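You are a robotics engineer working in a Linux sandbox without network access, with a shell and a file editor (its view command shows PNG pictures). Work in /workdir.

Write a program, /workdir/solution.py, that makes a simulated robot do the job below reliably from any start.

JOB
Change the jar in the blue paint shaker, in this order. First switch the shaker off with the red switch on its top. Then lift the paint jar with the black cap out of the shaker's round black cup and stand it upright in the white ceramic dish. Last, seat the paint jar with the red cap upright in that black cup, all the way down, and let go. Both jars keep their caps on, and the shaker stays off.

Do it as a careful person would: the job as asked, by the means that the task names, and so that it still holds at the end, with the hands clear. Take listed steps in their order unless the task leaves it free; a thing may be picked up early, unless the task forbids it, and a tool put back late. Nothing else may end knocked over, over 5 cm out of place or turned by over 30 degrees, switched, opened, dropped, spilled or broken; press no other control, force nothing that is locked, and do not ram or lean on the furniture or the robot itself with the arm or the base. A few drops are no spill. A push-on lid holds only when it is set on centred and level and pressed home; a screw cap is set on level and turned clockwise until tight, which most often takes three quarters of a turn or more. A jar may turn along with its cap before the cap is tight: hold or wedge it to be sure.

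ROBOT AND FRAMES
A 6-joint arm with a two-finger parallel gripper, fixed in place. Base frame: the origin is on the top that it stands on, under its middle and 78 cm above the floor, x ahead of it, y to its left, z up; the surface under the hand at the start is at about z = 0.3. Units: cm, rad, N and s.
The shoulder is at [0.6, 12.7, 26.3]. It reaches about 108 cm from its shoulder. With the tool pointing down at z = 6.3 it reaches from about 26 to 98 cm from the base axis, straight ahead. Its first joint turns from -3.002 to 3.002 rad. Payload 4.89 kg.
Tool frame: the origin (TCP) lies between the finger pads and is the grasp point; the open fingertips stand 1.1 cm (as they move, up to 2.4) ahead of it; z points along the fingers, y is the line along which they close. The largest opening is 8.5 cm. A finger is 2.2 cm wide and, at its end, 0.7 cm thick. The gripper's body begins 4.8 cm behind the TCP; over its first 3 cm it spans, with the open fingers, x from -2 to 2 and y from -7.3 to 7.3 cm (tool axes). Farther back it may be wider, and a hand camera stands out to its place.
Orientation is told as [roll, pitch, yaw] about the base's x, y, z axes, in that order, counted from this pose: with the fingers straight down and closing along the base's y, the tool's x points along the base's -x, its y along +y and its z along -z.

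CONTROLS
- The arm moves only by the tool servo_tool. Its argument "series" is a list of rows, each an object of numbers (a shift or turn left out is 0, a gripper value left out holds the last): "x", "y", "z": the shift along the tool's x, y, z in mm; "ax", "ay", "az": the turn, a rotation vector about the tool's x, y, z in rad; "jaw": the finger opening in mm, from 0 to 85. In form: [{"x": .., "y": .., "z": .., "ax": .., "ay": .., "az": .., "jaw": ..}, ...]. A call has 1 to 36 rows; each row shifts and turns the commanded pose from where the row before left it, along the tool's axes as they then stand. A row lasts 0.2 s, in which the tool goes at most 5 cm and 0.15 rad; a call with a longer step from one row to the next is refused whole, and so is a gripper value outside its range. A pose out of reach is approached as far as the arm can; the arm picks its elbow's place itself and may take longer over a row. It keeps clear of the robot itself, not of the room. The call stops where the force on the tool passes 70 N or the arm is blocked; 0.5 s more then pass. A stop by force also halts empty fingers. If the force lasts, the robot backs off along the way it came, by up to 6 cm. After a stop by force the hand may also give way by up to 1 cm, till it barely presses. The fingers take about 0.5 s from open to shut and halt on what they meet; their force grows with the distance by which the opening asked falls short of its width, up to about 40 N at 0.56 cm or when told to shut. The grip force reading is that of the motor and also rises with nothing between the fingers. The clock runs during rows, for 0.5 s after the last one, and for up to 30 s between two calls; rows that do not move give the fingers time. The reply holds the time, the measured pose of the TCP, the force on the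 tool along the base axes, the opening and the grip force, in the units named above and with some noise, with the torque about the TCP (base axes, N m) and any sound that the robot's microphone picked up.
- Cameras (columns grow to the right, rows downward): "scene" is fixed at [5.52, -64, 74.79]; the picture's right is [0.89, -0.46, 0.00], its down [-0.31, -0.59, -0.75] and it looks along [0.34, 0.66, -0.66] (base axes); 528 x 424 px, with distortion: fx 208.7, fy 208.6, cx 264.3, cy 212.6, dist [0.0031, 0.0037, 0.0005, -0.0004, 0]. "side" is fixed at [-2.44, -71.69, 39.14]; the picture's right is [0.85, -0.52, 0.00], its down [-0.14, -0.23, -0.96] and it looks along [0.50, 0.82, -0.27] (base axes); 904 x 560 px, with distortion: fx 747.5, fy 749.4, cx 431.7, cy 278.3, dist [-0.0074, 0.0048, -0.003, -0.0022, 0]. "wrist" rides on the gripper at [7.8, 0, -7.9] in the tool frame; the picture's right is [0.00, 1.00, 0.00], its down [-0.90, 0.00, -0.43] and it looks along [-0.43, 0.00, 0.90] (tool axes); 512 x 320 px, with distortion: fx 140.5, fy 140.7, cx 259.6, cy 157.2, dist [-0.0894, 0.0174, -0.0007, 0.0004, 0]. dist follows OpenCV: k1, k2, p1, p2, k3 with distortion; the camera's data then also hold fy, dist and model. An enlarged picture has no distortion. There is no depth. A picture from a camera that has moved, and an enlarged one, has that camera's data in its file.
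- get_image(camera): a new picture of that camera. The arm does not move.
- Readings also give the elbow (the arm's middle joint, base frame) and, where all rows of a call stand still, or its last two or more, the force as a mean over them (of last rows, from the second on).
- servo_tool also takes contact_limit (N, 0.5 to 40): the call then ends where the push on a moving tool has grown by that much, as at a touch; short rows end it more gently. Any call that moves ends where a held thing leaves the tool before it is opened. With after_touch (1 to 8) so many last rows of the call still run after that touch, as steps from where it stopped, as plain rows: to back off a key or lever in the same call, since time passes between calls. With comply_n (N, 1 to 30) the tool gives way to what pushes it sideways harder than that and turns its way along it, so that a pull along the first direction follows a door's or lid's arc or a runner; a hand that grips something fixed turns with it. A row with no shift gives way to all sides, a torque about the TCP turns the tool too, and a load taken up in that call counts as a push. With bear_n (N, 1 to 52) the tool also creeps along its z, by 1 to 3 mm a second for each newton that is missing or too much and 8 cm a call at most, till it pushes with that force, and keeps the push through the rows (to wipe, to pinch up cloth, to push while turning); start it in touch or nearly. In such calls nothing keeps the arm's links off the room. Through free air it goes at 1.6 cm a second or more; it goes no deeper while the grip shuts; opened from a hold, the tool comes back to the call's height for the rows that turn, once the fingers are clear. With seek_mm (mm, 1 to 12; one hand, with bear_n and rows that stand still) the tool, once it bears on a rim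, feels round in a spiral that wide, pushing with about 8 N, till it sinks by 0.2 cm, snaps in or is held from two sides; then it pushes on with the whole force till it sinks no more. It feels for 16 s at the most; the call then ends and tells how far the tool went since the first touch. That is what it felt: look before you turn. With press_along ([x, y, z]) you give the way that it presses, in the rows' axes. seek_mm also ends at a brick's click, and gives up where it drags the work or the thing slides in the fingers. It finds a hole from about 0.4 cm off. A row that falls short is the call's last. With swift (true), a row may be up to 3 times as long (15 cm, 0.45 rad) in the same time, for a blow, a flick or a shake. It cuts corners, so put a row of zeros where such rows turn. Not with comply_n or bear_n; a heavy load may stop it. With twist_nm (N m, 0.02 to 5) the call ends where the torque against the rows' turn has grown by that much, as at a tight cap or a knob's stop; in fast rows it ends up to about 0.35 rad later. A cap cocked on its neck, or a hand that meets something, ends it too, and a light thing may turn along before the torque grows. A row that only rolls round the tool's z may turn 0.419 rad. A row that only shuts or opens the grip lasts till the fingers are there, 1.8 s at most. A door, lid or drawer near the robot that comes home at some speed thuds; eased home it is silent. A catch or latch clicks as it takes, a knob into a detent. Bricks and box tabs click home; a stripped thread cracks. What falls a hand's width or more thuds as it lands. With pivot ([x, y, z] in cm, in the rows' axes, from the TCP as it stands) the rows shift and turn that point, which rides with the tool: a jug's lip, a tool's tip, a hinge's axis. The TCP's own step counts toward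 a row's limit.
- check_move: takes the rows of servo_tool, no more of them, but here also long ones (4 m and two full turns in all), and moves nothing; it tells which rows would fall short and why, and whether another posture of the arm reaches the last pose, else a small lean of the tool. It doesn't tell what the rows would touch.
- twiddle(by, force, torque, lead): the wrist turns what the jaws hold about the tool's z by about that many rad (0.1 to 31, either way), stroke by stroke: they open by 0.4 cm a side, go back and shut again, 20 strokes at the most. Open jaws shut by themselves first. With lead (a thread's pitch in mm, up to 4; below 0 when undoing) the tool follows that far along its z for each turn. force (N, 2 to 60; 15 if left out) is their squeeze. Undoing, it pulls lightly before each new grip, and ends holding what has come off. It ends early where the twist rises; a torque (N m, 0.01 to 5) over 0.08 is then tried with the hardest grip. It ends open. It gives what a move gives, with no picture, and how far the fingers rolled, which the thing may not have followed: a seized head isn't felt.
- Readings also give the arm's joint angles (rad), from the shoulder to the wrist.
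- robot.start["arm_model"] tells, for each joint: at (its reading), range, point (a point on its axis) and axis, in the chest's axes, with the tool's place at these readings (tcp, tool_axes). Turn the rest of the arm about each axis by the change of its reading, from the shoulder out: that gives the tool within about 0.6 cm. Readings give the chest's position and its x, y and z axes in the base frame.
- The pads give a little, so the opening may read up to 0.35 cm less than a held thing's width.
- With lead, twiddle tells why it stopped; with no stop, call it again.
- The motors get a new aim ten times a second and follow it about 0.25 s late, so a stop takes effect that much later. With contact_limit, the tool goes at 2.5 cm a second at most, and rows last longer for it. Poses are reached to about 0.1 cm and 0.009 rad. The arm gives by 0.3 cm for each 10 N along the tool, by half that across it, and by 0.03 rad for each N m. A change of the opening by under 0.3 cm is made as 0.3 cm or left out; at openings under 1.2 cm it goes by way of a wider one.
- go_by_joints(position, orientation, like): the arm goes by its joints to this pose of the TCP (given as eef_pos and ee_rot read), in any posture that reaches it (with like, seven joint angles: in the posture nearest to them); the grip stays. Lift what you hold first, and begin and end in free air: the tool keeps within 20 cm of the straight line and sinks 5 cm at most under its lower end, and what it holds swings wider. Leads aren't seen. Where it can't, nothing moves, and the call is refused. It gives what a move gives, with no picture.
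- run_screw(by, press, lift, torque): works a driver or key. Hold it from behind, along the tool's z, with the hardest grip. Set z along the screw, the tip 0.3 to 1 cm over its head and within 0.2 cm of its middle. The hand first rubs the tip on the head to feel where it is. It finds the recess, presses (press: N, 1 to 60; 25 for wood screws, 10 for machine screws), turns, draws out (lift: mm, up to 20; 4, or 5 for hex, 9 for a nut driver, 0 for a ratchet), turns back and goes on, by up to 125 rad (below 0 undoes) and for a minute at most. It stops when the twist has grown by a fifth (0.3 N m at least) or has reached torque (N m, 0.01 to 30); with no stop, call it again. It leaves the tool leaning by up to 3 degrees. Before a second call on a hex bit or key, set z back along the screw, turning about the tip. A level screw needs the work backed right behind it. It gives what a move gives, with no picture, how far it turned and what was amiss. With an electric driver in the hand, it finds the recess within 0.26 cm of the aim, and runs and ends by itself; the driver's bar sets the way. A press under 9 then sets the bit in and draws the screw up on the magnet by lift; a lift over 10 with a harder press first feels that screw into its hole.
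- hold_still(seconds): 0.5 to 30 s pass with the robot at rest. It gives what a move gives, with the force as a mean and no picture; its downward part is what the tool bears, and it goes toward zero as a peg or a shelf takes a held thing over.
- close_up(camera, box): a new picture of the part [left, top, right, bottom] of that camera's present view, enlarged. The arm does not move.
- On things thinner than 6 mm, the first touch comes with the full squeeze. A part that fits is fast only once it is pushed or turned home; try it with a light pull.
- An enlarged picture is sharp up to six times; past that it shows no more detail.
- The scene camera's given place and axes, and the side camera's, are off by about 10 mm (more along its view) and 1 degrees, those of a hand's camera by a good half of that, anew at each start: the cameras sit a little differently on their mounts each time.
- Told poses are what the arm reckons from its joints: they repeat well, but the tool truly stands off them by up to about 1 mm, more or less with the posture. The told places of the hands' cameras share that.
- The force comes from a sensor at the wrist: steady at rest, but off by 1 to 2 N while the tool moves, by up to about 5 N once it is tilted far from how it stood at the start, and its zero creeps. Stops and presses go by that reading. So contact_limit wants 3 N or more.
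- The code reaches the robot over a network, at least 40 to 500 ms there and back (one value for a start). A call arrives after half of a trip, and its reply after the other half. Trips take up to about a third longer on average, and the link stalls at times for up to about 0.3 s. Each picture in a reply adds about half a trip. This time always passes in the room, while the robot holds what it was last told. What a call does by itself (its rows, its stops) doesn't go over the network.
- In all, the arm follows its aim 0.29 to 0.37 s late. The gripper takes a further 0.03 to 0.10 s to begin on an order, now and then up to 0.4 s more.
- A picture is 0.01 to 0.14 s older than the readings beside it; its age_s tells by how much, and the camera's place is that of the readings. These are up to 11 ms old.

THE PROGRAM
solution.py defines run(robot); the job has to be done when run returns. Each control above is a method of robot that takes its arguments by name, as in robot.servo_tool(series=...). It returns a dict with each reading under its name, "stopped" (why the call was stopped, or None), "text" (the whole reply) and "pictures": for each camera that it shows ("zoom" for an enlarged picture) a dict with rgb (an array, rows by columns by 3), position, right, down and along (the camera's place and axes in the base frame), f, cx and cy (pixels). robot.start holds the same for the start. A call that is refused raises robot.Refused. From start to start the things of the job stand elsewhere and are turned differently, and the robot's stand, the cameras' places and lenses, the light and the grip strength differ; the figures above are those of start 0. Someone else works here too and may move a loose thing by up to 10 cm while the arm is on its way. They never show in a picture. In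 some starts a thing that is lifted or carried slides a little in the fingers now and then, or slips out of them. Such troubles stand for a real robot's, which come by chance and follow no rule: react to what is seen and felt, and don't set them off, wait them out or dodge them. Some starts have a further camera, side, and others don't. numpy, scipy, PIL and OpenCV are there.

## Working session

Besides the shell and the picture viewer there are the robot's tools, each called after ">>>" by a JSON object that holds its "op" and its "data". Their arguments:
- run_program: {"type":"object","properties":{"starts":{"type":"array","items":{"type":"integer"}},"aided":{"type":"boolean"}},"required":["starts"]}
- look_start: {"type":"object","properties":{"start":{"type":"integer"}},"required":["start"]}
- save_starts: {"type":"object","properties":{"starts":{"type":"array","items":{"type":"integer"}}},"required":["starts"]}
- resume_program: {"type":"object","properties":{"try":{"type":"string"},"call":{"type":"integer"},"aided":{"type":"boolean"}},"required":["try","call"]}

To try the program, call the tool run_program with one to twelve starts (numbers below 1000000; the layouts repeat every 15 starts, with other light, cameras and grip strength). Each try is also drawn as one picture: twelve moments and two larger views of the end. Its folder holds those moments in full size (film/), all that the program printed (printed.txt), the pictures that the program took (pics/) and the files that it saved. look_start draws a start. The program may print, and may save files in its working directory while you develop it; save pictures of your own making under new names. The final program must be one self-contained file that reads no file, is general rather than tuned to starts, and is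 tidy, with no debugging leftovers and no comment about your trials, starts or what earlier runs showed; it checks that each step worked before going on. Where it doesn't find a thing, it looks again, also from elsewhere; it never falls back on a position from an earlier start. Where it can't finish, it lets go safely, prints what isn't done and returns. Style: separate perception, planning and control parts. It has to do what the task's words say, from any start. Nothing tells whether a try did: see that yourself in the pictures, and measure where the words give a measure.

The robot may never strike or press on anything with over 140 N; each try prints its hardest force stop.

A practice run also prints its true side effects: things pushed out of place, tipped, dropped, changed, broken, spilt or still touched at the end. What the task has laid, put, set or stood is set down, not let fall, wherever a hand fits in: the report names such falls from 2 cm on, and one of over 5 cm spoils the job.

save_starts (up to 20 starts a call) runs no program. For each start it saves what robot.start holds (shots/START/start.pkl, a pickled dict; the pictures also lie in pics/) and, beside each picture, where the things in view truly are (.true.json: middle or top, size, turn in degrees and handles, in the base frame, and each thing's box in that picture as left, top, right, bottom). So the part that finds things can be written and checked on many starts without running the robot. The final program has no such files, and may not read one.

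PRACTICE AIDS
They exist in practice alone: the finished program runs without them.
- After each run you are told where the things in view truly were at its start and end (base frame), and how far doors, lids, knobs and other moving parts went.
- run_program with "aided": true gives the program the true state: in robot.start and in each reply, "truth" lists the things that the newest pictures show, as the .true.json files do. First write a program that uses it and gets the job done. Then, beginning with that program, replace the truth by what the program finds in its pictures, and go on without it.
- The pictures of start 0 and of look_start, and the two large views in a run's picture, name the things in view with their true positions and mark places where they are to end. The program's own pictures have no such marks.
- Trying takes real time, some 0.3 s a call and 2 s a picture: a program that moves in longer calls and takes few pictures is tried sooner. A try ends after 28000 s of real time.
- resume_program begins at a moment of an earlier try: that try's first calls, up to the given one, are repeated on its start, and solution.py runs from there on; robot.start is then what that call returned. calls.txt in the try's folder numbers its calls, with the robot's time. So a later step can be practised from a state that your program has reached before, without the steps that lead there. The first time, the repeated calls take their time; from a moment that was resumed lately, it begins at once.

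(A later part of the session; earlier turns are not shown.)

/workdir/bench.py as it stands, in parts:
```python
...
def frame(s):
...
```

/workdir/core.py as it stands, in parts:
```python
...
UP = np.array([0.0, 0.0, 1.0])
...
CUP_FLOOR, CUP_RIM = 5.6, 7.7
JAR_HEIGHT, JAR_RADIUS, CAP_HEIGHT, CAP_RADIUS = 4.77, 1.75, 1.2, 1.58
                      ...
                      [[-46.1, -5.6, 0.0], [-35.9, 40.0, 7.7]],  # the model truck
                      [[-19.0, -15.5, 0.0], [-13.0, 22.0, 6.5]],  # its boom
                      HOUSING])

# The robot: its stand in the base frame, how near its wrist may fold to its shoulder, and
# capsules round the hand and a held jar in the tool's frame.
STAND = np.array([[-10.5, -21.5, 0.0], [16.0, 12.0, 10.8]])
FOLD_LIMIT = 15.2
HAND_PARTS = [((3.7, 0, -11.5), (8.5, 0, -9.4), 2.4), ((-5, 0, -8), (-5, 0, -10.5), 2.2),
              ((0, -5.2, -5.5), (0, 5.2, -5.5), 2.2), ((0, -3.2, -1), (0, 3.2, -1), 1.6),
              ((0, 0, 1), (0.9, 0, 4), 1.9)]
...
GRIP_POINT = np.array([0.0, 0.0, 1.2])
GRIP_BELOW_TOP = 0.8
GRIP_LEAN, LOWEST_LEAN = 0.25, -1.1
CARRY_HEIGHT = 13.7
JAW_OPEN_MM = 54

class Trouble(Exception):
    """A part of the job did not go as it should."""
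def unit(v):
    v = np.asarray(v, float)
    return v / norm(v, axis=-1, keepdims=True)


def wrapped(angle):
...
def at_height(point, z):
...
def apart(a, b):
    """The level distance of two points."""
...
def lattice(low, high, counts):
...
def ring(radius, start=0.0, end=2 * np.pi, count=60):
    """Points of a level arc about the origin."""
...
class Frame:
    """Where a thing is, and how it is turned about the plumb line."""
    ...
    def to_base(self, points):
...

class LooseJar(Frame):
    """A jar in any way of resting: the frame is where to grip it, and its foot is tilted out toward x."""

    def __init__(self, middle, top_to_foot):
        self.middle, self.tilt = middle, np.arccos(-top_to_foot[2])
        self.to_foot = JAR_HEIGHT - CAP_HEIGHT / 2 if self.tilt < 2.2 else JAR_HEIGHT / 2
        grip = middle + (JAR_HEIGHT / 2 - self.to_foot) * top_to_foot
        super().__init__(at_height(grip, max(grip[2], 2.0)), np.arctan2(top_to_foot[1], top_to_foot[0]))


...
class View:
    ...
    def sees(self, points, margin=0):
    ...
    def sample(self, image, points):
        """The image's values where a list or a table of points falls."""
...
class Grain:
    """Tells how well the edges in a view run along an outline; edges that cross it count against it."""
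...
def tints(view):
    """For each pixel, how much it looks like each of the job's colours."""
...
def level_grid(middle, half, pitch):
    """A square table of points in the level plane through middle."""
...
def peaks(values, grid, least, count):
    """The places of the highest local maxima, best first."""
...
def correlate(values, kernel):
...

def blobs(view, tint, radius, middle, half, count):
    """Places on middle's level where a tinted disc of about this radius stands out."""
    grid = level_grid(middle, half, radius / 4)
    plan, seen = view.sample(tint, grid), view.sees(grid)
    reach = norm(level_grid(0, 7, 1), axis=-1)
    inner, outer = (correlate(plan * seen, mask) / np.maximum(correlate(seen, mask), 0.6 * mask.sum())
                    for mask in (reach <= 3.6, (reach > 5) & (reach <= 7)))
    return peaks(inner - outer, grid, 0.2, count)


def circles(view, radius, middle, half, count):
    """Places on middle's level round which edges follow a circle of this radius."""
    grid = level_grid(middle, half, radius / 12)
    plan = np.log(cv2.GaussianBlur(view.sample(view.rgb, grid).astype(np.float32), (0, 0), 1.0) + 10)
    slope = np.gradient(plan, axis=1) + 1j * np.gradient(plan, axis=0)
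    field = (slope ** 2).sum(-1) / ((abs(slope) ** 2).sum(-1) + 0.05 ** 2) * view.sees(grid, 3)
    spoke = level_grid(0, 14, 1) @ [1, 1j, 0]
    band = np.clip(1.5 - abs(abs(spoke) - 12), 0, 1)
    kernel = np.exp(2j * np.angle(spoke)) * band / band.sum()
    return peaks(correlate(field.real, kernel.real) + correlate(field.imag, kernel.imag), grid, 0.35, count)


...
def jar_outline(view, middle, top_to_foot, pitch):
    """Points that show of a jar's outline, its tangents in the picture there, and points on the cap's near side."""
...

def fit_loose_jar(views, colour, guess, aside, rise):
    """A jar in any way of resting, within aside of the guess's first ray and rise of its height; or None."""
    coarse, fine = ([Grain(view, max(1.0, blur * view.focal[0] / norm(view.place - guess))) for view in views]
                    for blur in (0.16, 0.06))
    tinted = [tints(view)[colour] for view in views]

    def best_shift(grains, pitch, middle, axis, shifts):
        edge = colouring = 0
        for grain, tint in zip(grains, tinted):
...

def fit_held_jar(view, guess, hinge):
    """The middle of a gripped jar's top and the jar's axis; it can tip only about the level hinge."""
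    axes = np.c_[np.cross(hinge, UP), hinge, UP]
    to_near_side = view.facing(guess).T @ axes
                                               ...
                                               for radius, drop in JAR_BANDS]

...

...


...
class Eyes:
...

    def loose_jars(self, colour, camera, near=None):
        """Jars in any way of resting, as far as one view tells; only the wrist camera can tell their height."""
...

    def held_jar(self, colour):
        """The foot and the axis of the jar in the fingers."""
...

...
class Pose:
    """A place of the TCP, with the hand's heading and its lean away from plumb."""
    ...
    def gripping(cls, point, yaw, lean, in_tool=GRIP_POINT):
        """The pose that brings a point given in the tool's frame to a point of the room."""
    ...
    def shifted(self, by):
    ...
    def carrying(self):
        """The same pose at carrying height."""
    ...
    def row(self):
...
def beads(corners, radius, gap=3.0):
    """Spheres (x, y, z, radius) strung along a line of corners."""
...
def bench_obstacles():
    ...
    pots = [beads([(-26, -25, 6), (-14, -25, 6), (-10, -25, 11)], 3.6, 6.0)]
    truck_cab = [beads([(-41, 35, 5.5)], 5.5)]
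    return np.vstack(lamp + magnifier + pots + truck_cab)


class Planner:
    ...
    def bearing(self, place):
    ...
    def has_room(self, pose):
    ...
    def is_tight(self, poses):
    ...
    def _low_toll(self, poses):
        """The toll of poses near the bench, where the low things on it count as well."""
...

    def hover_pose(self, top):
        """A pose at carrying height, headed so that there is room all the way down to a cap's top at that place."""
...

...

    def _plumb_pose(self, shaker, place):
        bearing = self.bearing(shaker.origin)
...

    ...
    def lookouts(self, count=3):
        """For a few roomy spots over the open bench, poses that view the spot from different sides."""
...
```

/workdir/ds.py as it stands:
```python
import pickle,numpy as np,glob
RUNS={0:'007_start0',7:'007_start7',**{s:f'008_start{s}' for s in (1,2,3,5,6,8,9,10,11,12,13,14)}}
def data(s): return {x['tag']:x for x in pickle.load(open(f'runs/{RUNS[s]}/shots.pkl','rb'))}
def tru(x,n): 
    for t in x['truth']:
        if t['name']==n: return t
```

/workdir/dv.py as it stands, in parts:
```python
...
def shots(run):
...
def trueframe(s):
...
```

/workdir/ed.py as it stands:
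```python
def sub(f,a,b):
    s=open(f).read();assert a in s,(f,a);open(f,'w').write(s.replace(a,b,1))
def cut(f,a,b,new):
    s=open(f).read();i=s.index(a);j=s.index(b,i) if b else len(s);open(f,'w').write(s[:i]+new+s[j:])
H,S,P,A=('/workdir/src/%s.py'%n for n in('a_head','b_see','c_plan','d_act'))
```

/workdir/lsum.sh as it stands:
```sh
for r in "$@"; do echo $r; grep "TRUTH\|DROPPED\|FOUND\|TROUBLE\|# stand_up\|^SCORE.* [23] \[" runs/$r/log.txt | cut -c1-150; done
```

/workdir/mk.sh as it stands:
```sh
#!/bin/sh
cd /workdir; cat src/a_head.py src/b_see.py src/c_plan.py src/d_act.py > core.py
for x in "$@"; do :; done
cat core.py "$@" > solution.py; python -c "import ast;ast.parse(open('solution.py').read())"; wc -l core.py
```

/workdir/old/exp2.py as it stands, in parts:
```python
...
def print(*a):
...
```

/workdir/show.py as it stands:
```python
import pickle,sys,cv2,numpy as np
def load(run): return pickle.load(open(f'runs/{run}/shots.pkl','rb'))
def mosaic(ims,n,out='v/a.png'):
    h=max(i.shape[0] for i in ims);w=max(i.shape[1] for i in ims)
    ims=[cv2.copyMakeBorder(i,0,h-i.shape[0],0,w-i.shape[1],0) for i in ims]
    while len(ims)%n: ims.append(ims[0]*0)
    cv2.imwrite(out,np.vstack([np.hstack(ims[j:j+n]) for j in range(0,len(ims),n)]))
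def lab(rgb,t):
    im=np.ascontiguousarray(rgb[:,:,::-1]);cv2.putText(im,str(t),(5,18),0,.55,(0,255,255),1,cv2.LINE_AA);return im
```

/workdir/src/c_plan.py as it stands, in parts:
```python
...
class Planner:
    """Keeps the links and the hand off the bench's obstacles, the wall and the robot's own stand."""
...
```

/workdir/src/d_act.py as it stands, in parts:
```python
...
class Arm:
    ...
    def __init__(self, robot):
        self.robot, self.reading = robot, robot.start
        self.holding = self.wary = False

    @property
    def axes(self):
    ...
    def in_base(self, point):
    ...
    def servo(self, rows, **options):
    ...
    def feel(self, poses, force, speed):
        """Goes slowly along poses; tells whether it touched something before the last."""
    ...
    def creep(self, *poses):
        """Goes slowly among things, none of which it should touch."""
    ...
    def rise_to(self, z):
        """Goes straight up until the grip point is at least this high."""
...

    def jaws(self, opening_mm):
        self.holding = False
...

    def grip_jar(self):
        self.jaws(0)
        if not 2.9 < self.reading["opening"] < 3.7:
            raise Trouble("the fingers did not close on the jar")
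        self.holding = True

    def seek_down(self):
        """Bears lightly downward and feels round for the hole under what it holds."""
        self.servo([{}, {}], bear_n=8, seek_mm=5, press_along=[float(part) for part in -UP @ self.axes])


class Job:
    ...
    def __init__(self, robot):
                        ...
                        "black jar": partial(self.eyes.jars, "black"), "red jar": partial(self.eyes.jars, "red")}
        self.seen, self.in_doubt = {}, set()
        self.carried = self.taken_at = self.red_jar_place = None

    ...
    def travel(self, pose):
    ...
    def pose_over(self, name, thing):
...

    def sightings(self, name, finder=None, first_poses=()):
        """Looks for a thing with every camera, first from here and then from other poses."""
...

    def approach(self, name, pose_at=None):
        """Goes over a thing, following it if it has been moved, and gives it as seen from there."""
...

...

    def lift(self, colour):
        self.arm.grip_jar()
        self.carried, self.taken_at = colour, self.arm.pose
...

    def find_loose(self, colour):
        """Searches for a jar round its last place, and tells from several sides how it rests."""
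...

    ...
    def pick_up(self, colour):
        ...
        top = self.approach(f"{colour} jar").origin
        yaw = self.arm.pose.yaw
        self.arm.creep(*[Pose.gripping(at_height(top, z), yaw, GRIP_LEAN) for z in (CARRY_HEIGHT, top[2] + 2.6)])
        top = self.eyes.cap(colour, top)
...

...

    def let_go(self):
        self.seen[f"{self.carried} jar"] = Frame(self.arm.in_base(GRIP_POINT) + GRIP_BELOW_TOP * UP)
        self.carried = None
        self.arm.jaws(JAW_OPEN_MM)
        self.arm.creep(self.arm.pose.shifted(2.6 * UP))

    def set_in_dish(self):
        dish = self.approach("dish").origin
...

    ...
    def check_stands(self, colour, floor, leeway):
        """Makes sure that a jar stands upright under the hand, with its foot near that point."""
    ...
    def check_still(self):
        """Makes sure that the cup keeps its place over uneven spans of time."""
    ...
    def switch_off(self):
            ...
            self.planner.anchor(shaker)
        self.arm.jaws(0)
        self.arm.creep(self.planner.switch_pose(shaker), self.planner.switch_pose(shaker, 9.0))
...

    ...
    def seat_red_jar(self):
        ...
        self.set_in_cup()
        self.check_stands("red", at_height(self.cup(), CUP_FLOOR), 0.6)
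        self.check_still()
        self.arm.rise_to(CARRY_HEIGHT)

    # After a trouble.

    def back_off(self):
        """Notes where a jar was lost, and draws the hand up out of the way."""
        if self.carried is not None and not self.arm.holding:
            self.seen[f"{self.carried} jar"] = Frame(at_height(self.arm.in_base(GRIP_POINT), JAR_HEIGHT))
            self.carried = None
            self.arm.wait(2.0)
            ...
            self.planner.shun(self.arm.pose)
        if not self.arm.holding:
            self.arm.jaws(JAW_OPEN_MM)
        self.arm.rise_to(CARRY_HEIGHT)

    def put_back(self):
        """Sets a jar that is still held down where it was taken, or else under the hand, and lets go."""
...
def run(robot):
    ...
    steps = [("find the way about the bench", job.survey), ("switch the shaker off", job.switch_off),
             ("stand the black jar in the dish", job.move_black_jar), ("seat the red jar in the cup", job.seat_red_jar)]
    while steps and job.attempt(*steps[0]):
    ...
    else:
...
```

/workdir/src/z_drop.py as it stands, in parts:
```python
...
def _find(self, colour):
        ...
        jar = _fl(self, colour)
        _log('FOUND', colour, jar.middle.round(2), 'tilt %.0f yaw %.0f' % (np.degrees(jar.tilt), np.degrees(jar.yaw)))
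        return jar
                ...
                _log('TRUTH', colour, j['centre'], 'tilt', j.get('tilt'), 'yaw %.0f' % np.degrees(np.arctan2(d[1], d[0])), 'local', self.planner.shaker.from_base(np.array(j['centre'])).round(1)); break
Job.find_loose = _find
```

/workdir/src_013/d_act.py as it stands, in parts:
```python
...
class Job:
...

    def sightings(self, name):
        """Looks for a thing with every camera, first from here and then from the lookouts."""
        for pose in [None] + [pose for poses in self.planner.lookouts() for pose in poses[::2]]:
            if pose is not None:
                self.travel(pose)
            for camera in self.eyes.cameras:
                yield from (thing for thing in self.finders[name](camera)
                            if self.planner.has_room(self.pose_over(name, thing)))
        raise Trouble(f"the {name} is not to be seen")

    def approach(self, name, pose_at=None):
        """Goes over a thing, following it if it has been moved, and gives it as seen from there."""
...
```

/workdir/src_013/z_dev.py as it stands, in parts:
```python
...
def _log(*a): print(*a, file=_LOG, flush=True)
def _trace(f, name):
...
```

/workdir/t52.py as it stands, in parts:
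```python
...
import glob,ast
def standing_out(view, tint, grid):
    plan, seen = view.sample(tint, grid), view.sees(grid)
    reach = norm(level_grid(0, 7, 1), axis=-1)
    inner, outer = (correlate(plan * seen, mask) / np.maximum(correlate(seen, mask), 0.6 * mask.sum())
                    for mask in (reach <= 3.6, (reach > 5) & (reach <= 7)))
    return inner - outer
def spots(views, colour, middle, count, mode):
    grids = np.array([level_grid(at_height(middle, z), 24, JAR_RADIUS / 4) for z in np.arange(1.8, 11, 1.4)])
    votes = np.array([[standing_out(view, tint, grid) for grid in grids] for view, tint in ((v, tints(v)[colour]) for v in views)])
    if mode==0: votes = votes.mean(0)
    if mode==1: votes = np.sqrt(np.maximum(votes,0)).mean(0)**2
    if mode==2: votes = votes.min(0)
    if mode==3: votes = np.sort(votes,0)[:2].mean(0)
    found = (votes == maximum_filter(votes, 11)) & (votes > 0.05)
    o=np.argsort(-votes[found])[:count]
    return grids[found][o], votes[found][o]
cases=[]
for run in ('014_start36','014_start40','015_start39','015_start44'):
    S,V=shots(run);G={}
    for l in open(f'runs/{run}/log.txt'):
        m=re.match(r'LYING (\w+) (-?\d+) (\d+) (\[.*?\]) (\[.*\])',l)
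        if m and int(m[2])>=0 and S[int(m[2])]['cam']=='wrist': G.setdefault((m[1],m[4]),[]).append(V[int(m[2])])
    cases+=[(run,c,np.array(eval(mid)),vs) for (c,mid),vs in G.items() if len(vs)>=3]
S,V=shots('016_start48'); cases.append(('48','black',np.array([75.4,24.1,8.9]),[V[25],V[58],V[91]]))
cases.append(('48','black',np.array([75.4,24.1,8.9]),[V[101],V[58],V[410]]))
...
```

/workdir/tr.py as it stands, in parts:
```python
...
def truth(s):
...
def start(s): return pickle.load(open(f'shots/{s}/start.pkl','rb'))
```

```bash
cd /workdir && cp -r src src_016 && python - <<'EOF'
from ed import *
# ---- head
sub(H,"    return v / norm(v, axis=-1, keepdims=True)","    return v / (norm(v, axis=-1, keepdims=True) + 1e-12)")
sub(H,"""                      [[-19.0, -15.5, 0.0], [-13.0, 22.0, 6.5]],  # its boom
""","""                      [[-17.0, -15.5, 0.0], [-15.0, 18.0, 6.0]],  # its boom
                      [[-18.7, -15.2, 0.0], [-13.3, -9.8, 3.0]],  # the boom's turntable
""")
cut(H,"class LooseJar(Frame):",None,'''class LooseJar:
    """A jar in any way of resting: its foot is tilted out of plumb toward the heading yaw."""

    def __init__(self, middle, top_to_foot):
        self.middle, self.top_to_foot = middle, top_to_foot
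        self.tilt, self.yaw = np.arccos(-top_to_foot[2]), np.arctan2(top_to_foot[1], top_to_foot[0])
''')
# ---- perception
cut(S,"def blobs(view, tint","def circles(",'''def standing_out(view, tint, grid):
    """For each point of a level grid, how much more tinted than its surroundings a disc of four cells' radius is."""
    plan, seen = view.sample(tint, grid), view.sees(grid)
    reach = norm(level_grid(0, 7, 1), axis=-1)
    inner, outer = (correlate(plan * seen, mask) / np.maximum(correlate(seen, mask), 0.6 * mask.sum())
                    for mask in (reach <= 3.6, (reach > 5) & (reach <= 7)))
    return inner - outer


def blobs(view, tint, radius, middle, half, count):
    """Places on middle's level where a tinted disc of about this radius stands out."""
    grid = level_grid(middle, half, radius / 4)
    return peaks(standing_out(view, tint, grid), grid, 0.2, count)


def shared_blobs(views, colour, near):
    """Places at any height where all views show a tinted blob of a jar's size; plain and near ones first."""
    grids = np.array([level_grid(at_height(near, z), 35, JAR_RADIUS / 4) for z in np.arange(1.8, 11, 1.4)])
    tinted = [tints(view)[colour] for view in views]
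    votes = np.min([[standing_out(view, tint, grid) for grid in grids] for view, tint in zip(views, tinted)], axis=0)
    return peaks(votes / (1 + norm((grids - near)[..., :2], axis=-1) / 25), grids, 0.15, 4)


''')
cut(S,"def fit_loose_jar(","def fit_held_jar(",'''def fit_loose_jar(views, colour, guess):
    """A jar in any way of resting near a guess, from close-ups taken from several sides; or None."""
    coarse, fine = ([Grain(view, max(1.0, blur * view.focal[0] / norm(view.place - guess))) for view in views]
                    for blur in (0.16, 0.06))
    tinted = [tints(view)[colour] for view in views]

    def best_shift(grains, pitch, middle, axis, shifts):
        score = 0
        for grain, tint in zip(grains, tinted):
            outline, tangents, skin = jar_outline(grain.view, middle, axis, pitch)
            score += grain.score(outline + shifts[:, None], tangents)
            score += 0.3 * grain.view.sample(tint, skin + shifts[:, None]).mean(1)
        return score.max() / len(views), middle + shifts[np.argmax(score)], axis

    def refined(fit):
        for grains, step in ((coarse, 0.2), (coarse, 0.2), (fine, 0.1), (fine, 0.05)):
            shifts = step * lattice((-1.5,) * 3, (1.5,) * 3, (5, 5, 5))
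            fit = max((best_shift(grains, 0.25, fit[1], unit(fit[2] + step * way), shifts)
                       for way in np.vstack([np.zeros(3), np.eye(3), -np.eye(3)])), key=itemgetter(0))
        return fit

    shifts = lattice((-2.4, -2.4, -3.0), (2.4, 2.4, 1.8), (15, 15, 11))
    axes = np.vstack([ring(np.sin(tilt), count=round(16 * np.sin(tilt)) or 1) - np.cos(tilt) * UP
                      for tilt in np.linspace(0, np.pi, 9)])
    rough = sorted((best_shift(coarse, 0.7, guess, axis, shifts) for axis in axes), key=itemgetter(0))
    score, middle, axis = max(map(refined, rough[-6:]), key=itemgetter(0))
    _log('SCORE %.3f' % score, len(views), [v.n for v in views], colour, middle.round(2).tolist(), axis.round(2).tolist(), guess.round(2).tolist())
    return LooseJar(middle, axis) if score > 0.57 else None


''')
cut(S,"    def loose_jars(","    def held_jar(","")
# ---- planning
sub(P,"""    truck_cab = [beads([(-41, 35, 5.5)], 5.5)]
    return np.vstack(lamp + magnifier + pots + truck_cab)""","""    truck_cab = [beads([(-41, 35, 5.5)], 5.5)]
    plugs = [beads([(9.5, y, 15)], 2.8) for y in (-11, 13)]
    return np.vstack(lamp + magnifier + pots + truck_cab + plugs)""")
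cut(P,"    def hover_pose(","    def _plumb_pose(",'''    def _dislike(self, poses):
        """For each pose, how many shunned ones stood about there with their fingers closing the same way."""
        rows = np.array([pose.row() for pose in poses])
        return sum((apart(rows.T, shunned.place) < 5) * np.exp(-(np.sin(rows[:, 3] - shunned.yaw) / 0.45) ** 2)
                   for shunned in self.shunned)

    def hover_pose(self, top):
        """A pose at carrying height, headed so that there is room all the way down to a cap's top at that place."""
        turns = np.radians(np.arange(-150, 151, 10))
        grips = [Pose.gripping(top - GRIP_BELOW_TOP * UP, yaw, GRIP_LEAN) for yaw in self.bearing(top) + turns]
        hovers = [grip.carrying() for grip in grips]
        return hovers[np.argmin(2 * turns ** 2 + self._low_toll(grips) + self._low_toll(hovers) + 8 * self._dislike(grips))]

    def views_round(self, point):
        """Three poses at carrying height whose wrist cameras see a point from places far apart; none if room is lacking."""
        yaw = self.hover_pose(at_height(point, CARRY_HEIGHT)).yaw
        poses = [Pose.gripping(Frame(point, yaw + turn).to_base((ahead, aside, 0)), yaw + turn, GRIP_LEAN).carrying()
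                 for turn, ahead, aside in lattice((-1.2, 0, -2), (1.2, 4, 2), (7, 2, 3))]
        cameras = {pose: pose.place + pose.axes @ WRIST_CAMERA for pose in poses if not self.is_tight([pose])}
        trio = max(combinations(cameras, 3), default=(),
                   key=lambda three: min(apart(cameras[a], cameras[b]) for a, b in combinations(three, 2)))
        return sorted(trio, key=lambda pose: pose.yaw)

    def toppled_grip(self, jar):
        """The pose that takes a toppled jar, and how far its foot is then if the hand is headed so as to right it."""
        to_foot = JAR_HEIGHT - CAP_HEIGHT / 2 if jar.tilt < 2.2 else JAR_HEIGHT / 2
        end = jar.middle + (JAR_HEIGHT / 2 - to_foot) * jar.top_to_foot
        turns, leans = lattice((-2.8, 0), (2.8, 0.36), (57, 4)).T
        yaws = self.bearing(jar.middle) + turns
        askew = abs(wrapped(yaws - jar.yaw)) * np.sin(jar.tilt)
        poses = [Pose.gripping(np.maximum(end if off < 0.4 else jar.middle, [-np.inf, -np.inf, 2.0]), yaw, lean)
                 for off, yaw, lean in zip(askew, yaws, leans)]
        best = np.argmin(self._low_toll(poses) + 200 * np.minimum(askew, 0.4) ** 2 - 8 * leans + 40 * self._dislike(poses))
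        return poses[best], to_foot if askew[best] < 0.4 else None

    def laying_pose(self, floor, lean, grip=(0, 0, JAR_RADIUS)):
        """A roomy pose with this lean; grip is its grip point's place from a spot of the floor, ahead and up."""
        turns = np.radians(np.arange(-120, 121, 10))
        poses = [Pose.gripping(Frame(floor, yaw).to_base(grip), yaw, lean) for yaw in self.bearing(floor) + turns]
        return poses[np.argmin(self._low_toll(poses) + turns ** 2)]

    def righting_pose(self, floor, upright_lean, to_foot):
        """The pose that sets a toppled jar down on its foot, or else on its side if it cannot be turned so far."""
        lean = max(upright_lean, LOWEST_LEAN) if upright_lean > LOWEST_LEAN - 0.6 else max(upright_lean + np.pi / 2, -0.8)
        sine, cosine = np.sin(lean - upright_lean), abs(np.cos(lean - upright_lean))
        return self.laying_pose(floor, lean, ((JAR_HEIGHT / 2 - to_foot) * sine, 0, to_foot * cosine + JAR_RADIUS * sine))

''')
sub(H,"""# The robot: its stand in the base frame, how near its wrist may fold to its shoulder, and
# capsules round the hand and a held jar in the tool's frame.
""","""# The robot: its stand in the base frame, how near its wrist may fold to its shoulder, and in
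# the tool's frame its camera's rough place and capsules round the hand and a held jar.
""")
sub(H,"FOLD_LIMIT = 15.2\n","FOLD_LIMIT = 15.2\nWRIST_CAMERA = np.array([7.8, 0.0, -7.9])\n")
sub(H,"JAW_OPEN_MM = 54","JAW_OPEN_MM, JAW_WIDE_MM = 54, 76")
# ---- control
cut(A,"    def grip_jar(self):","    def seek_down",'''    def grip_jar(self):
        widest = self.reading["opening"] - 1.6
        self.jaws(0)
        if not 2.9 < self.reading["opening"] < widest:
            raise Trouble("the fingers did not close on the jar")
        self.holding = True

    def release(self):
        self.jaws(JAW_OPEN_MM if self.reading["opening"] < 3.8 else JAW_WIDE_MM)

''')
sub(A,"self.seen, self.in_doubt = {}, set()","self.seen, self.left_at = {}, {}")
cut(A,"    def sightings(self, name, finder=None","    def approach(",'''    def sightings(self, name):
        """Looks for a thing with every camera, first from here and then from other poses."""
        for pose in [None] + [pose for poses in self.planner.lookouts() for pose in poses[::2]]:
            if pose is not None:
                self.travel(pose)
            for camera in self.eyes.cameras:
                yield from (thing for thing in self.finders[name](camera)
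                            if self.planner.has_room(self.pose_over(name, thing)))
        raise Trouble(f"the {name} is not to be seen")

''')
cut(A,"    def find_loose(","        yaw = self.arm.pose.yaw\n        self.arm.creep(*[Pose.gripping(at_height(top, z)",'''    def views_from(self, poses, take):
        views = []
        for pose in poses:
            self.travel(pose)
            views.append(take())
        return views

    def find_loose(self, colour):
        """Searches round the place where a jar was left, and tells from several sides how it rests; or gives None."""
        last, cup, tried = self.left_at[colour], self.planner.shaker.origin, []
        for lookout in filter(None, [self.planner.views_round(last)] + self.planner.lookouts()):
            for spot in shared_blobs(self.views_from(lookout, self.eyes.look), colour, last):
                poses = self.planner.views_round(spot)
                if not poses or any(apart(spot, place) < 2.5 for place in tried):
                    continue
                tried.append(spot)
                jar = fit_loose_jar(self.views_from(poses, partial(self.eyes.close_up, spot, 6)), colour, spot)
                # The empty cup looks like a jar, but like one that is sunk into its wall.
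                if jar and (apart(jar.middle, cup) > 3 or jar.middle[2] > CUP_RIM - 0.1 + 0.9 * np.sin(jar.tilt)):
                    self.leave(colour, jar.middle + JAR_HEIGHT / 2 * UP)
                    return jar
        return None

    def stand_up(self, colour, jar):
        """Takes a toppled jar to the dish (black) or its old place (red), and there turns it upright if the grip allows."""
        grip, to_foot = self.planner.toppled_grip(jar)
        self.travel(grip.carrying())
        self.arm.jaws(JAW_OPEN_MM if to_foot else JAW_WIDE_MM)
        self.arm.creep(grip)
        self.lift(colour)
        try:
            floor = self.approach("dish").origin if colour == "black" else at_height(self.red_jar_place, 0.2)
            stand = (self.planner.righting_pose(floor, grip.lean - jar.tilt, to_foot) if to_foot
                     else self.planner.laying_pose(floor, grip.lean))
            self.travel(stand.carrying())
            if not self.arm.feel([stand.shifted(-UP)], 4, speed=1.2):
                raise Trouble("there is nothing under the jar")
        except Trouble:
            self.put_back()
            raise
        self.let_go()

    def set_right(self, colour):
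        """Sees to it that a jar which was dropped, or could not be taken, is upright."""
        for _ in range(5):
            jar = self.find_loose(colour)
            if jar is None or jar.tilt < 0.35:
                return
            self.stand_up(colour, jar)
        raise Trouble(f"the {colour} jar does not stay upright")

    def pick_up(self, colour):
        """Finds a jar, takes it by its cap and lifts it to carrying height."""
        if colour in self.left_at:
            self.set_right(colour)
        top = self.approach(f"{colour} jar").origin
        self.left_at.setdefault(colour, top)
''')
sub(A,'''    def lift(self, colour):
''','''    def leave(self, colour, top):
        """Notes where a jar is to be looked for next."""
        self.seen[f"{colour} jar"], self.left_at[colour] = Frame(top), top

    def lift(self, colour):
''')
cut(A,"    def let_go(self):","    def set_in_dish",'''    def let_go(self):
        self.leave(self.carried, self.arm.in_base(GRIP_POINT) + GRIP_BELOW_TOP * UP)
        self.carried = None
        self.arm.release()
        self.arm.creep(self.arm.pose.shifted(2.6 * UP))

''')
sub(A,'''            self.seen[f"{self.carried} jar"] = Frame(at_height(self.arm.in_base(GRIP_POINT), JAR_HEIGHT))
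''','''            self.leave(self.carried, at_height(self.arm.in_base(GRIP_POINT), JAR_HEIGHT))
''')
sub(A,'''        if not self.arm.holding:
            self.arm.jaws(JAW_OPEN_MM)
        self.arm.rise_to(CARRY_HEIGHT)
''','''        if not self.arm.holding and self.arm.reading["opening"] < 5.2:
            self.arm.release()
        self.arm.rise_to(CARRY_HEIGHT)
''')
sub(A,'''        self.left_at.setdefault(colour, top)
''','''        self.left_at.setdefault(colour, top)
        self.arm.jaws(JAW_OPEN_MM)
''')
sub(A,'''        self.check_stands("red", at_height(self.cup(), CUP_FLOOR), 0.6)
        self.check_still()
        self.arm.rise_to(CARRY_HEIGHT)
''','''        self.check_stands("red", at_height(self.cup(), CUP_FLOOR), 0.6)

    def leave_it_off(self):
        try:
            self.check_still()
        except Trouble:
            self.switch_off()
        self.arm.rise_to(CARRY_HEIGHT)
''')
sub(A,'''("seat the red jar in the cup", job.seat_red_jar)]''','''("seat the red jar in the cup", job.seat_red_jar),
             ("leave the shaker off", job.leave_it_off)]''')
EOF
./mk.sh src/z_dev.py src/z_drop.py; cat t41.py
```

```text
1304 core.py
from dv import *
from tr import start,truth
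import types
old={};exec(open('src_013/a_head.py').read()+open('src_013/b_see.py').read()+open('src_013/c_plan.py').read(),old)
for s in range(15):
    st=start(s);t=trueframe(s);T=Planner(st,t);O=old['Planner'](st,t);o=[]
    for top in (t.to_base([0,0,10.4]),t.to_base([-43,-12,5.1]),at_height(truth(s)['thinner dish']['centre'],5.2)):
        o.append('%.2f/%.2f'%(O.hover_pose(top).yaw-T.bearing(top),T.hover_pose(top).yaw-T.bearing(top)))
        o.append(str([round(float(p.yaw-T.bearing(top)),1) for p in T.views_round(top)]))
    j=LooseJar(np.array([0,0,2.]),np.array([1,0,0.]));p=T.righting_pose(j,0,at_height(top,.4));
    print(s,*o,'right %.2f toll'%(p.yaw-T.bearing(top)),T._low_toll([p]))
```

```bash
cd /workdir && python - <<'EOF'
from ed import *
sub(A,"        self.holding = self.wary = False\n","        self.holding = self.wary = False\n        self.open_mm = JAW_OPEN_MM\n")
cut(A,"    def jaws(self, opening_mm):","    def seek_down",'''    def open(self, opening_mm=None):
        """Opens the fingers; as wide as the last time, unless told."""
        self.holding, self.open_mm = False, opening_mm or self.open_mm
        self.servo([{"jaw": self.open_mm}, {}, {}])

    def shut(self):
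        self.servo([{"jaw": 0}, {}, {}])

    def grip_jar(self):
        self.shut()
        if not 2.9 < self.reading["opening"] < self.open_mm / 10 - 1.6:
            raise Trouble("the fingers did not close on the jar")
        self.holding = True

''')
s=open(A).read()
s=s.replace('''        if not self.arm.holding and self.arm.reading["opening"] < 5.2:
''','''        if not self.arm.holding:
''').replace("self.arm.release()","self.arm.open()").replace("self.arm.jaws(0)","self.arm.shut()").replace("self.arm.jaws(","self.arm.open(")
open(A,'w').write(s)
EOF
grep -n "jaws\|\.open(" src/d_act.py; ./mk.sh src/z_dev.py src/z_drop.py
cat > t41.py <<'EOF'
from dv import *
from tr import start,truth
old={};exec(open('src_013/a_head.py').read()+open('src_013/b_see.py').read()+open('src_013/c_plan.py').read(),old)
for s in range(15):
    st=start(s);t=trueframe(s);T=Planner(st,t);O=old['Planner'](st,t);o=[]
    for top in (t.to_base([0,0,10.4]),t.to_base([-43,-12,5.1]),at_height(truth(s)['thinner dish']['centre'],5.2)):
        o.append('%.2f/%.2f'%(O.hover_pose(top).yaw-T.bearing(top),T.hover_pose(top).yaw-T.bearing(top)))
        t0=time.time();P=T.views_round(top);C=[p.place+p.axes@WRIST_CAMERA for p in P]
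        o.append(str([round(float(p.yaw-T.bearing(top)),1) for p in P])+' b%.0f'%min([apart(a,b) for a,b in combinations(C,2)],default=0))
    print(s,*o,'%.1fs'%(time.time()-t0))
EOF
python t41.py
```

```text
248:        self.arm.open(JAW_OPEN_MM if to_foot else JAW_WIDE_MM)
278:        self.arm.open(JAW_OPEN_MM)
322:        self.arm.open()
386:        self.arm.open(JAW_OPEN_MM)
422:            self.arm.open()
1305 core.py
0 2.09/2.09 [0.9, 1.7, 2.5] b10 0.35/-0.17 [-0.9, 0.3, 1.5] b13 0.87/0.87 [-0.5, 0.7, 1.9] b13 0.1s
1 2.09/2.09 [0.9, 1.7, 2.5] b10 0.35/-0.17 [-0.9, 0.3, 1.5] b13 1.22/1.22 [-0.2, 1.0, 2.2] b13 0.1s
2 0.17/-0.17 [-1.4, -0.2, 1.0] b13 1.05/1.05 [-0.3, 0.9, 2.1] b13 0.00/0.00 [-1.2, 0.0, 1.2] b13 0.1s
3 2.09/2.09 [0.9, 1.7, 2.5] b10 0.35/-0.17 [-0.9, 0.3, 1.5] b13 0.00/0.00 [-1.2, 0.0, 1.2] b13 0.1s
4 2.09/2.09 [0.9, 1.7, 2.5] b10 0.35/-0.17 [-0.9, 0.3, 1.5] b13 0.00/0.00 [-1.2, 0.0, 1.2] b13 0.1s
5 2.09/2.09 [0.9, 1.7, 2.5] b10 0.35/-0.17 [-0.9, 0.3, 1.5] b13 0.00/0.00 [-1.2, 0.0, 1.2] b13 0.1s
6 2.09/2.09 [0.9, 1.7, 2.5] b10 0.35/-0.17 [-0.9, 0.3, 1.5] b13 -1.75/-1.75 [0.0, 0.8, 2.0] b11 0.1s
7 1.05/0.87 [-0.2, 1.0, 2.2] b13 0.00/-0.17 [-1.0, 0.2, 1.4] b13 -2.27/-2.27 [0.0, 0.8, 2.0] b10 0.1s
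8 2.09/2.09 [0.9, 1.7, 2.5] b10 0.35/-0.17 [-0.9, 0.3, 1.5] b13 -0.17/-0.17 [-1.2, 0.0, 1.2] b13 0.1s
9 2.09/2.09 [0.9, 1.7, 2.5] b10 0.35/-0.17 [-0.9, 0.3, 1.5] b13 0.00/0.00 [-1.2, 0.0, 1.2] b13 0.1s
10 0.17/-0.17 [-1.4, -0.2, 1.0] b13 1.05/1.05 [-0.5, 0.7, 1.9] b13 0.00/0.00 [-1.2, 0.0, 1.2] b13 0.1s
11 2.09/2.09 [0.9, 1.7, 2.5] b10 0.35/-0.17 [-0.9, 0.3, 1.5] b13 -2.09/-2.09 [0.4, 1.2, 2.0] b9 0.1s
12 2.09/2.09 [0.9, 1.7, 2.5] b10 0.35/-0.17 [-0.9, 0.3, 1.5] b13 -2.09/-2.09 [-0.2, 1.0, 2.2] b13 0.1s
13 2.09/2.09 [0.9, 1.7, 2.5] b10 0.35/-0.17 [-0.9, 0.3, 1.5] b13 0.00/0.00 [-1.2, 0.0, 1.2] b13 0.1s
14 0.17/-0.17 [-1.4, -0.2, 1.0] b13 1.05/1.05 [-0.3, 0.9, 2.1] b13 1.40/1.40 [0.0, 0.8, 2.0] b11 0.1s
```

```bash
cd /workdir && cat > t53.py <<'EOF'
from dv import *
import sys,glob
def _log(*a): print('   ',a[0],a[4],a[5],end=' ')
for run in sys.argv[1:]:
    S,V=shots(run)
    for l in open(f'runs/{run}/log.txt'):
        m=re.match(r'SCORE (\S+) 3 (\[.*?\]) (\w+) (\[.*?\]) (\[.*?\]) (\[.*?\])',l)
        if m:
            t0=time.time();fit_loose_jar([V[n] for n in eval(m[2])],m[3],np.array(eval(m[6]))+[0.5,0.5,0.8]);print('| was',m[1],m[4],m[5],'%.0fs'%(time.time()-t0))
EOF
python t53.py 016_start45 016_start46 016_start47 016_start48
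```

```text
Traceback (most recent call last):
  File "/workdir/t53.py", line 9, in <module>
    t0=time.time();fit_loose_jar([V[n] for n in eval(m[2])],m[3],np.array(eval(m[6]))+[0.5,0.5,0.8]);print('| was',m[1],m[4],m[5],'%.0fs'%(time.time()-t0))
                   ~~~~~~~~~~~~~^^^^^^^^^^^^^^^^^^^^^^^^^^^^^^^^^^^^^^^^^^^^^^^^^^^^^^^^^^^^^^^^^^^^
  File "<string>", line 435, in fit_loose_jar
NameError: name '_log' is not defined
```

```bash
cd /workdir && sed -i 's/^def _log.*/import dv; dv._log=lambda *a: print("   ",a[0],a[4],a[5],end=" ")/' t53.py && python t53.py 016_start45 016_start46 016_start47 016_start48
```

```text
Traceback (most recent call last):
  File "/workdir/t53.py", line 9, in <module>
    t0=time.time();fit_loose_jar([V[n] for n in eval(m[2])],m[3],np.array(eval(m[6]))+[0.5,0.5,0.8]);print('| was',m[1],m[4],m[5],'%.0fs'%(time.time()-t0))
                   ~~~~~~~~~~~~~^^^^^^^^^^^^^^^^^^^^^^^^^^^^^^^^^^^^^^^^^^^^^^^^^^^^^^^^^^^^^^^^^^^^
  File "<string>", line 435, in fit_loose_jar
AttributeError: 'View' object has no attribute 'n'
```

```bash
cd /workdir && sed -i 's/^for run in/View.n=-1\nfor run in/' t53.py && python t53.py 016_start45 016_start46 016_start47 016_start48
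```

```text
    SCORE 0.679 [57.39, -17.33, 2.29] [0.49, 0.86, -0.1] | was 0.679 [57.37, -17.32, 2.27] [0.5, 0.86, -0.1] 3s
    SCORE 0.781 [76.01, 23.67, 7.19] [-0.28, -0.76, 0.58] | was 0.696 [75.49, 22.66, 7.82] [-0.27, -0.86, 0.43] 3s
    SCORE 0.283 [75.77, 2.53, 5.43] [-0.8, 0.49, 0.33] | was 0.280 [76.16, 2.06, 8.12] [-0.6, 0.53, 0.6] 3s
    SCORE 0.786 [81.48, 14.93, 1.85] [-0.83, 0.55, 0.05] | was 0.789 [81.48, 14.93, 1.82] [-0.83, 0.55, 0.05] 3s
    SCORE 0.775 [30.04, -27.04, 2.58] [-0.05, 0.0, -1.0] | was 0.859 [30.09, -26.94, 2.76] [-0.0, 0.01, -1.0] 4s
    SCORE 0.788 [77.77, 13.39, 2.51] [-0.05, 0.0, 1.0] | was 0.789 [77.76, 13.38, 2.54] [-0.05, 0.0, 1.0] 3s
    SCORE 0.798 [54.89, -16.75, 2.24] [0.88, -0.47, -0.0] | was 0.794 [54.89, -16.77, 2.2] [0.87, -0.5, -0.0] 3s
    SCORE 0.822 [54.36, -16.25, 2.7] [0.05, 0.01, -1.0] | was 0.826 [54.35, -16.25, 2.72] [0.04, -0.0, -1.0] 3s
    SCORE 0.631 [37.65, -51.96, 0.85] [0.56, -0.56, -0.61] | was 0.663 [38.15, -51.94, 2.05] [0.82, -0.58, -0.0] 3s
    SCORE 0.461 [50.97, -54.02, 0.71] [0.05, 0.32, 0.95] | was 0.468 [50.98, -54.08, 0.78] [0.0, 0.31, 0.95] 3s
    SCORE 0.229 [47.56, 15.28, 0.03] [-0.67, 0.64, 0.36] | was 0.238 [46.97, 14.81, -0.31] [-0.67, 0.64, 0.36] 3s
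    SCORE 0.491 [58.81, 17.99, 0.04] [-0.18, -0.34, 0.92] | was 0.491 [58.67, 17.9, 0.38] [-0.1, -0.38, 0.92] 3s
    SCORE 0.449 [58.46, 18.25, 1.44] [0.05, -0.15, 0.99] | was 0.446 [58.45, 18.27, 1.41] [0.05, -0.15, 0.99] 3s
    SCORE 0.337 [82.49, 1.24, 1.48] [0.1, 0.88, -0.46] | was 0.350 [82.51, 1.19, 1.26] [0.11, 0.89, -0.45] 3s
    SCORE 0.329 [81.24, 14.18, 9.5] [0.53, -0.38, 0.76] | was 0.322 [80.11, 15.41, 8.5] [0.08, -0.88, 0.47] 3s
    SCORE 0.414 [58.81, 18.14, -0.2] [-0.29, -0.17, 0.94] | was 0.415 [58.81, 18.07, -0.27] [-0.28, -0.16, 0.95] 3s
    SCORE 0.373 [59.04, 17.44, 1.29] [0.22, -0.13, 0.97] | was 0.368 [58.91, 17.47, 1.52] [0.2, -0.12, 0.97] 3s
```

```bash
cd /workdir && python - <<'EOF'
from ed import *
sub(S,'''        score = 0
        for grain, tint in zip(grains, tinted):''','''        score = np.where(middle[2] + shifts[:, 2] < 1.5 + 0.7 * abs(axis[2]), -9.0, 0.0)  # sunk into the bench
        for grain, tint in zip(grains, tinted):''')
sub(S,"((coarse, 0.2), (coarse, 0.2), (fine, 0.1), (fine, 0.05))","((coarse, 0.2), (coarse, 0.2), (coarse, 0.1), (fine, 0.1), (fine, 0.1), (fine, 0.05))")
sub(S,"map(refined, rough[-6:])","map(refined, rough[-8:])")
EOF
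./mk.sh src/z_dev.py src/z_drop.py; python t53.py 016_start45 016_start46 016_start47 | cut -c1-130
python - <<'EOF'
from ed import *
sub('src/z_drop.py',"        _log('FOUND', colour, jar.middle","        if jar is None: _log('FOUND none')\n        else: _log('FOUND', colour, jar.middle")
sub('src/z_drop.py',"Job.find_loose = _find","""Job.find_loose = _find
shared_blobs = _trace(shared_blobs, 'shared_blobs')
Planner.toppled_grip = _trace(Planner.toppled_grip, 'toppled_grip')""")
EOF
sed -i 's/# stand_up/toppled_grip/' lsum.sh; ./mk.sh src/z_dev.py src/z_drop.py
```

```text
1305 core.py
    SCORE 0.701 [57.31, -17.33, 2.37] [0.55, 0.84, -0.04] | was 0.679 [57.37, -17.32, 2.27] [0.5, 0.86, -0.1] 4s
    SCORE 0.810 [76.01, 24.46, 6.68] [-0.12, -0.75, 0.65] | was 0.696 [75.49, 22.66, 7.82] [-0.27, -0.86, 0.43] 4s
    SCORE 0.287 [75.55, 2.45, 5.47] [-0.73, 0.56, 0.4] | was 0.280 [76.16, 2.06, 8.12] [-0.6, 0.53, 0.6] 4s
    SCORE 0.790 [81.48, 14.93, 1.81] [-0.83, 0.55, 0.05] | was 0.789 [81.48, 14.93, 1.82] [-0.83, 0.55, 0.05] 4s
    SCORE 0.857 [30.09, -26.93, 2.76] [0.0, 0.01, -1.0] | was 0.859 [30.09, -26.94, 2.76] [-0.0, 0.01, -1.0] 4s
    SCORE 0.788 [77.73, 13.38, 2.54] [-0.05, 0.0, 1.0] | was 0.789 [77.76, 13.38, 2.54] [-0.05, 0.0, 1.0] 4s
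    SCORE 0.798 [54.93, -16.75, 2.24] [0.88, -0.48, 0.04] | was 0.794 [54.89, -16.77, 2.2] [0.87, -0.5, -0.0] 4s
    SCORE 0.837 [54.33, -16.25, 2.74] [0.03, -0.0, -1.0] | was 0.826 [54.35, -16.25, 2.72] [0.04, -0.0, -1.0] 3s
    SCORE 0.660 [38.14, -51.92, 2.07] [0.82, -0.58, 0.0] | was 0.663 [38.15, -51.94, 2.05] [0.82, -0.58, -0.0] 4s
    SCORE 0.422 [50.89, -54.05, 2.2] [0.04, 0.0, 1.0] | was 0.468 [50.98, -54.08, 0.78] [0.0, 0.31, 0.95] 5s
1305 core.py
```

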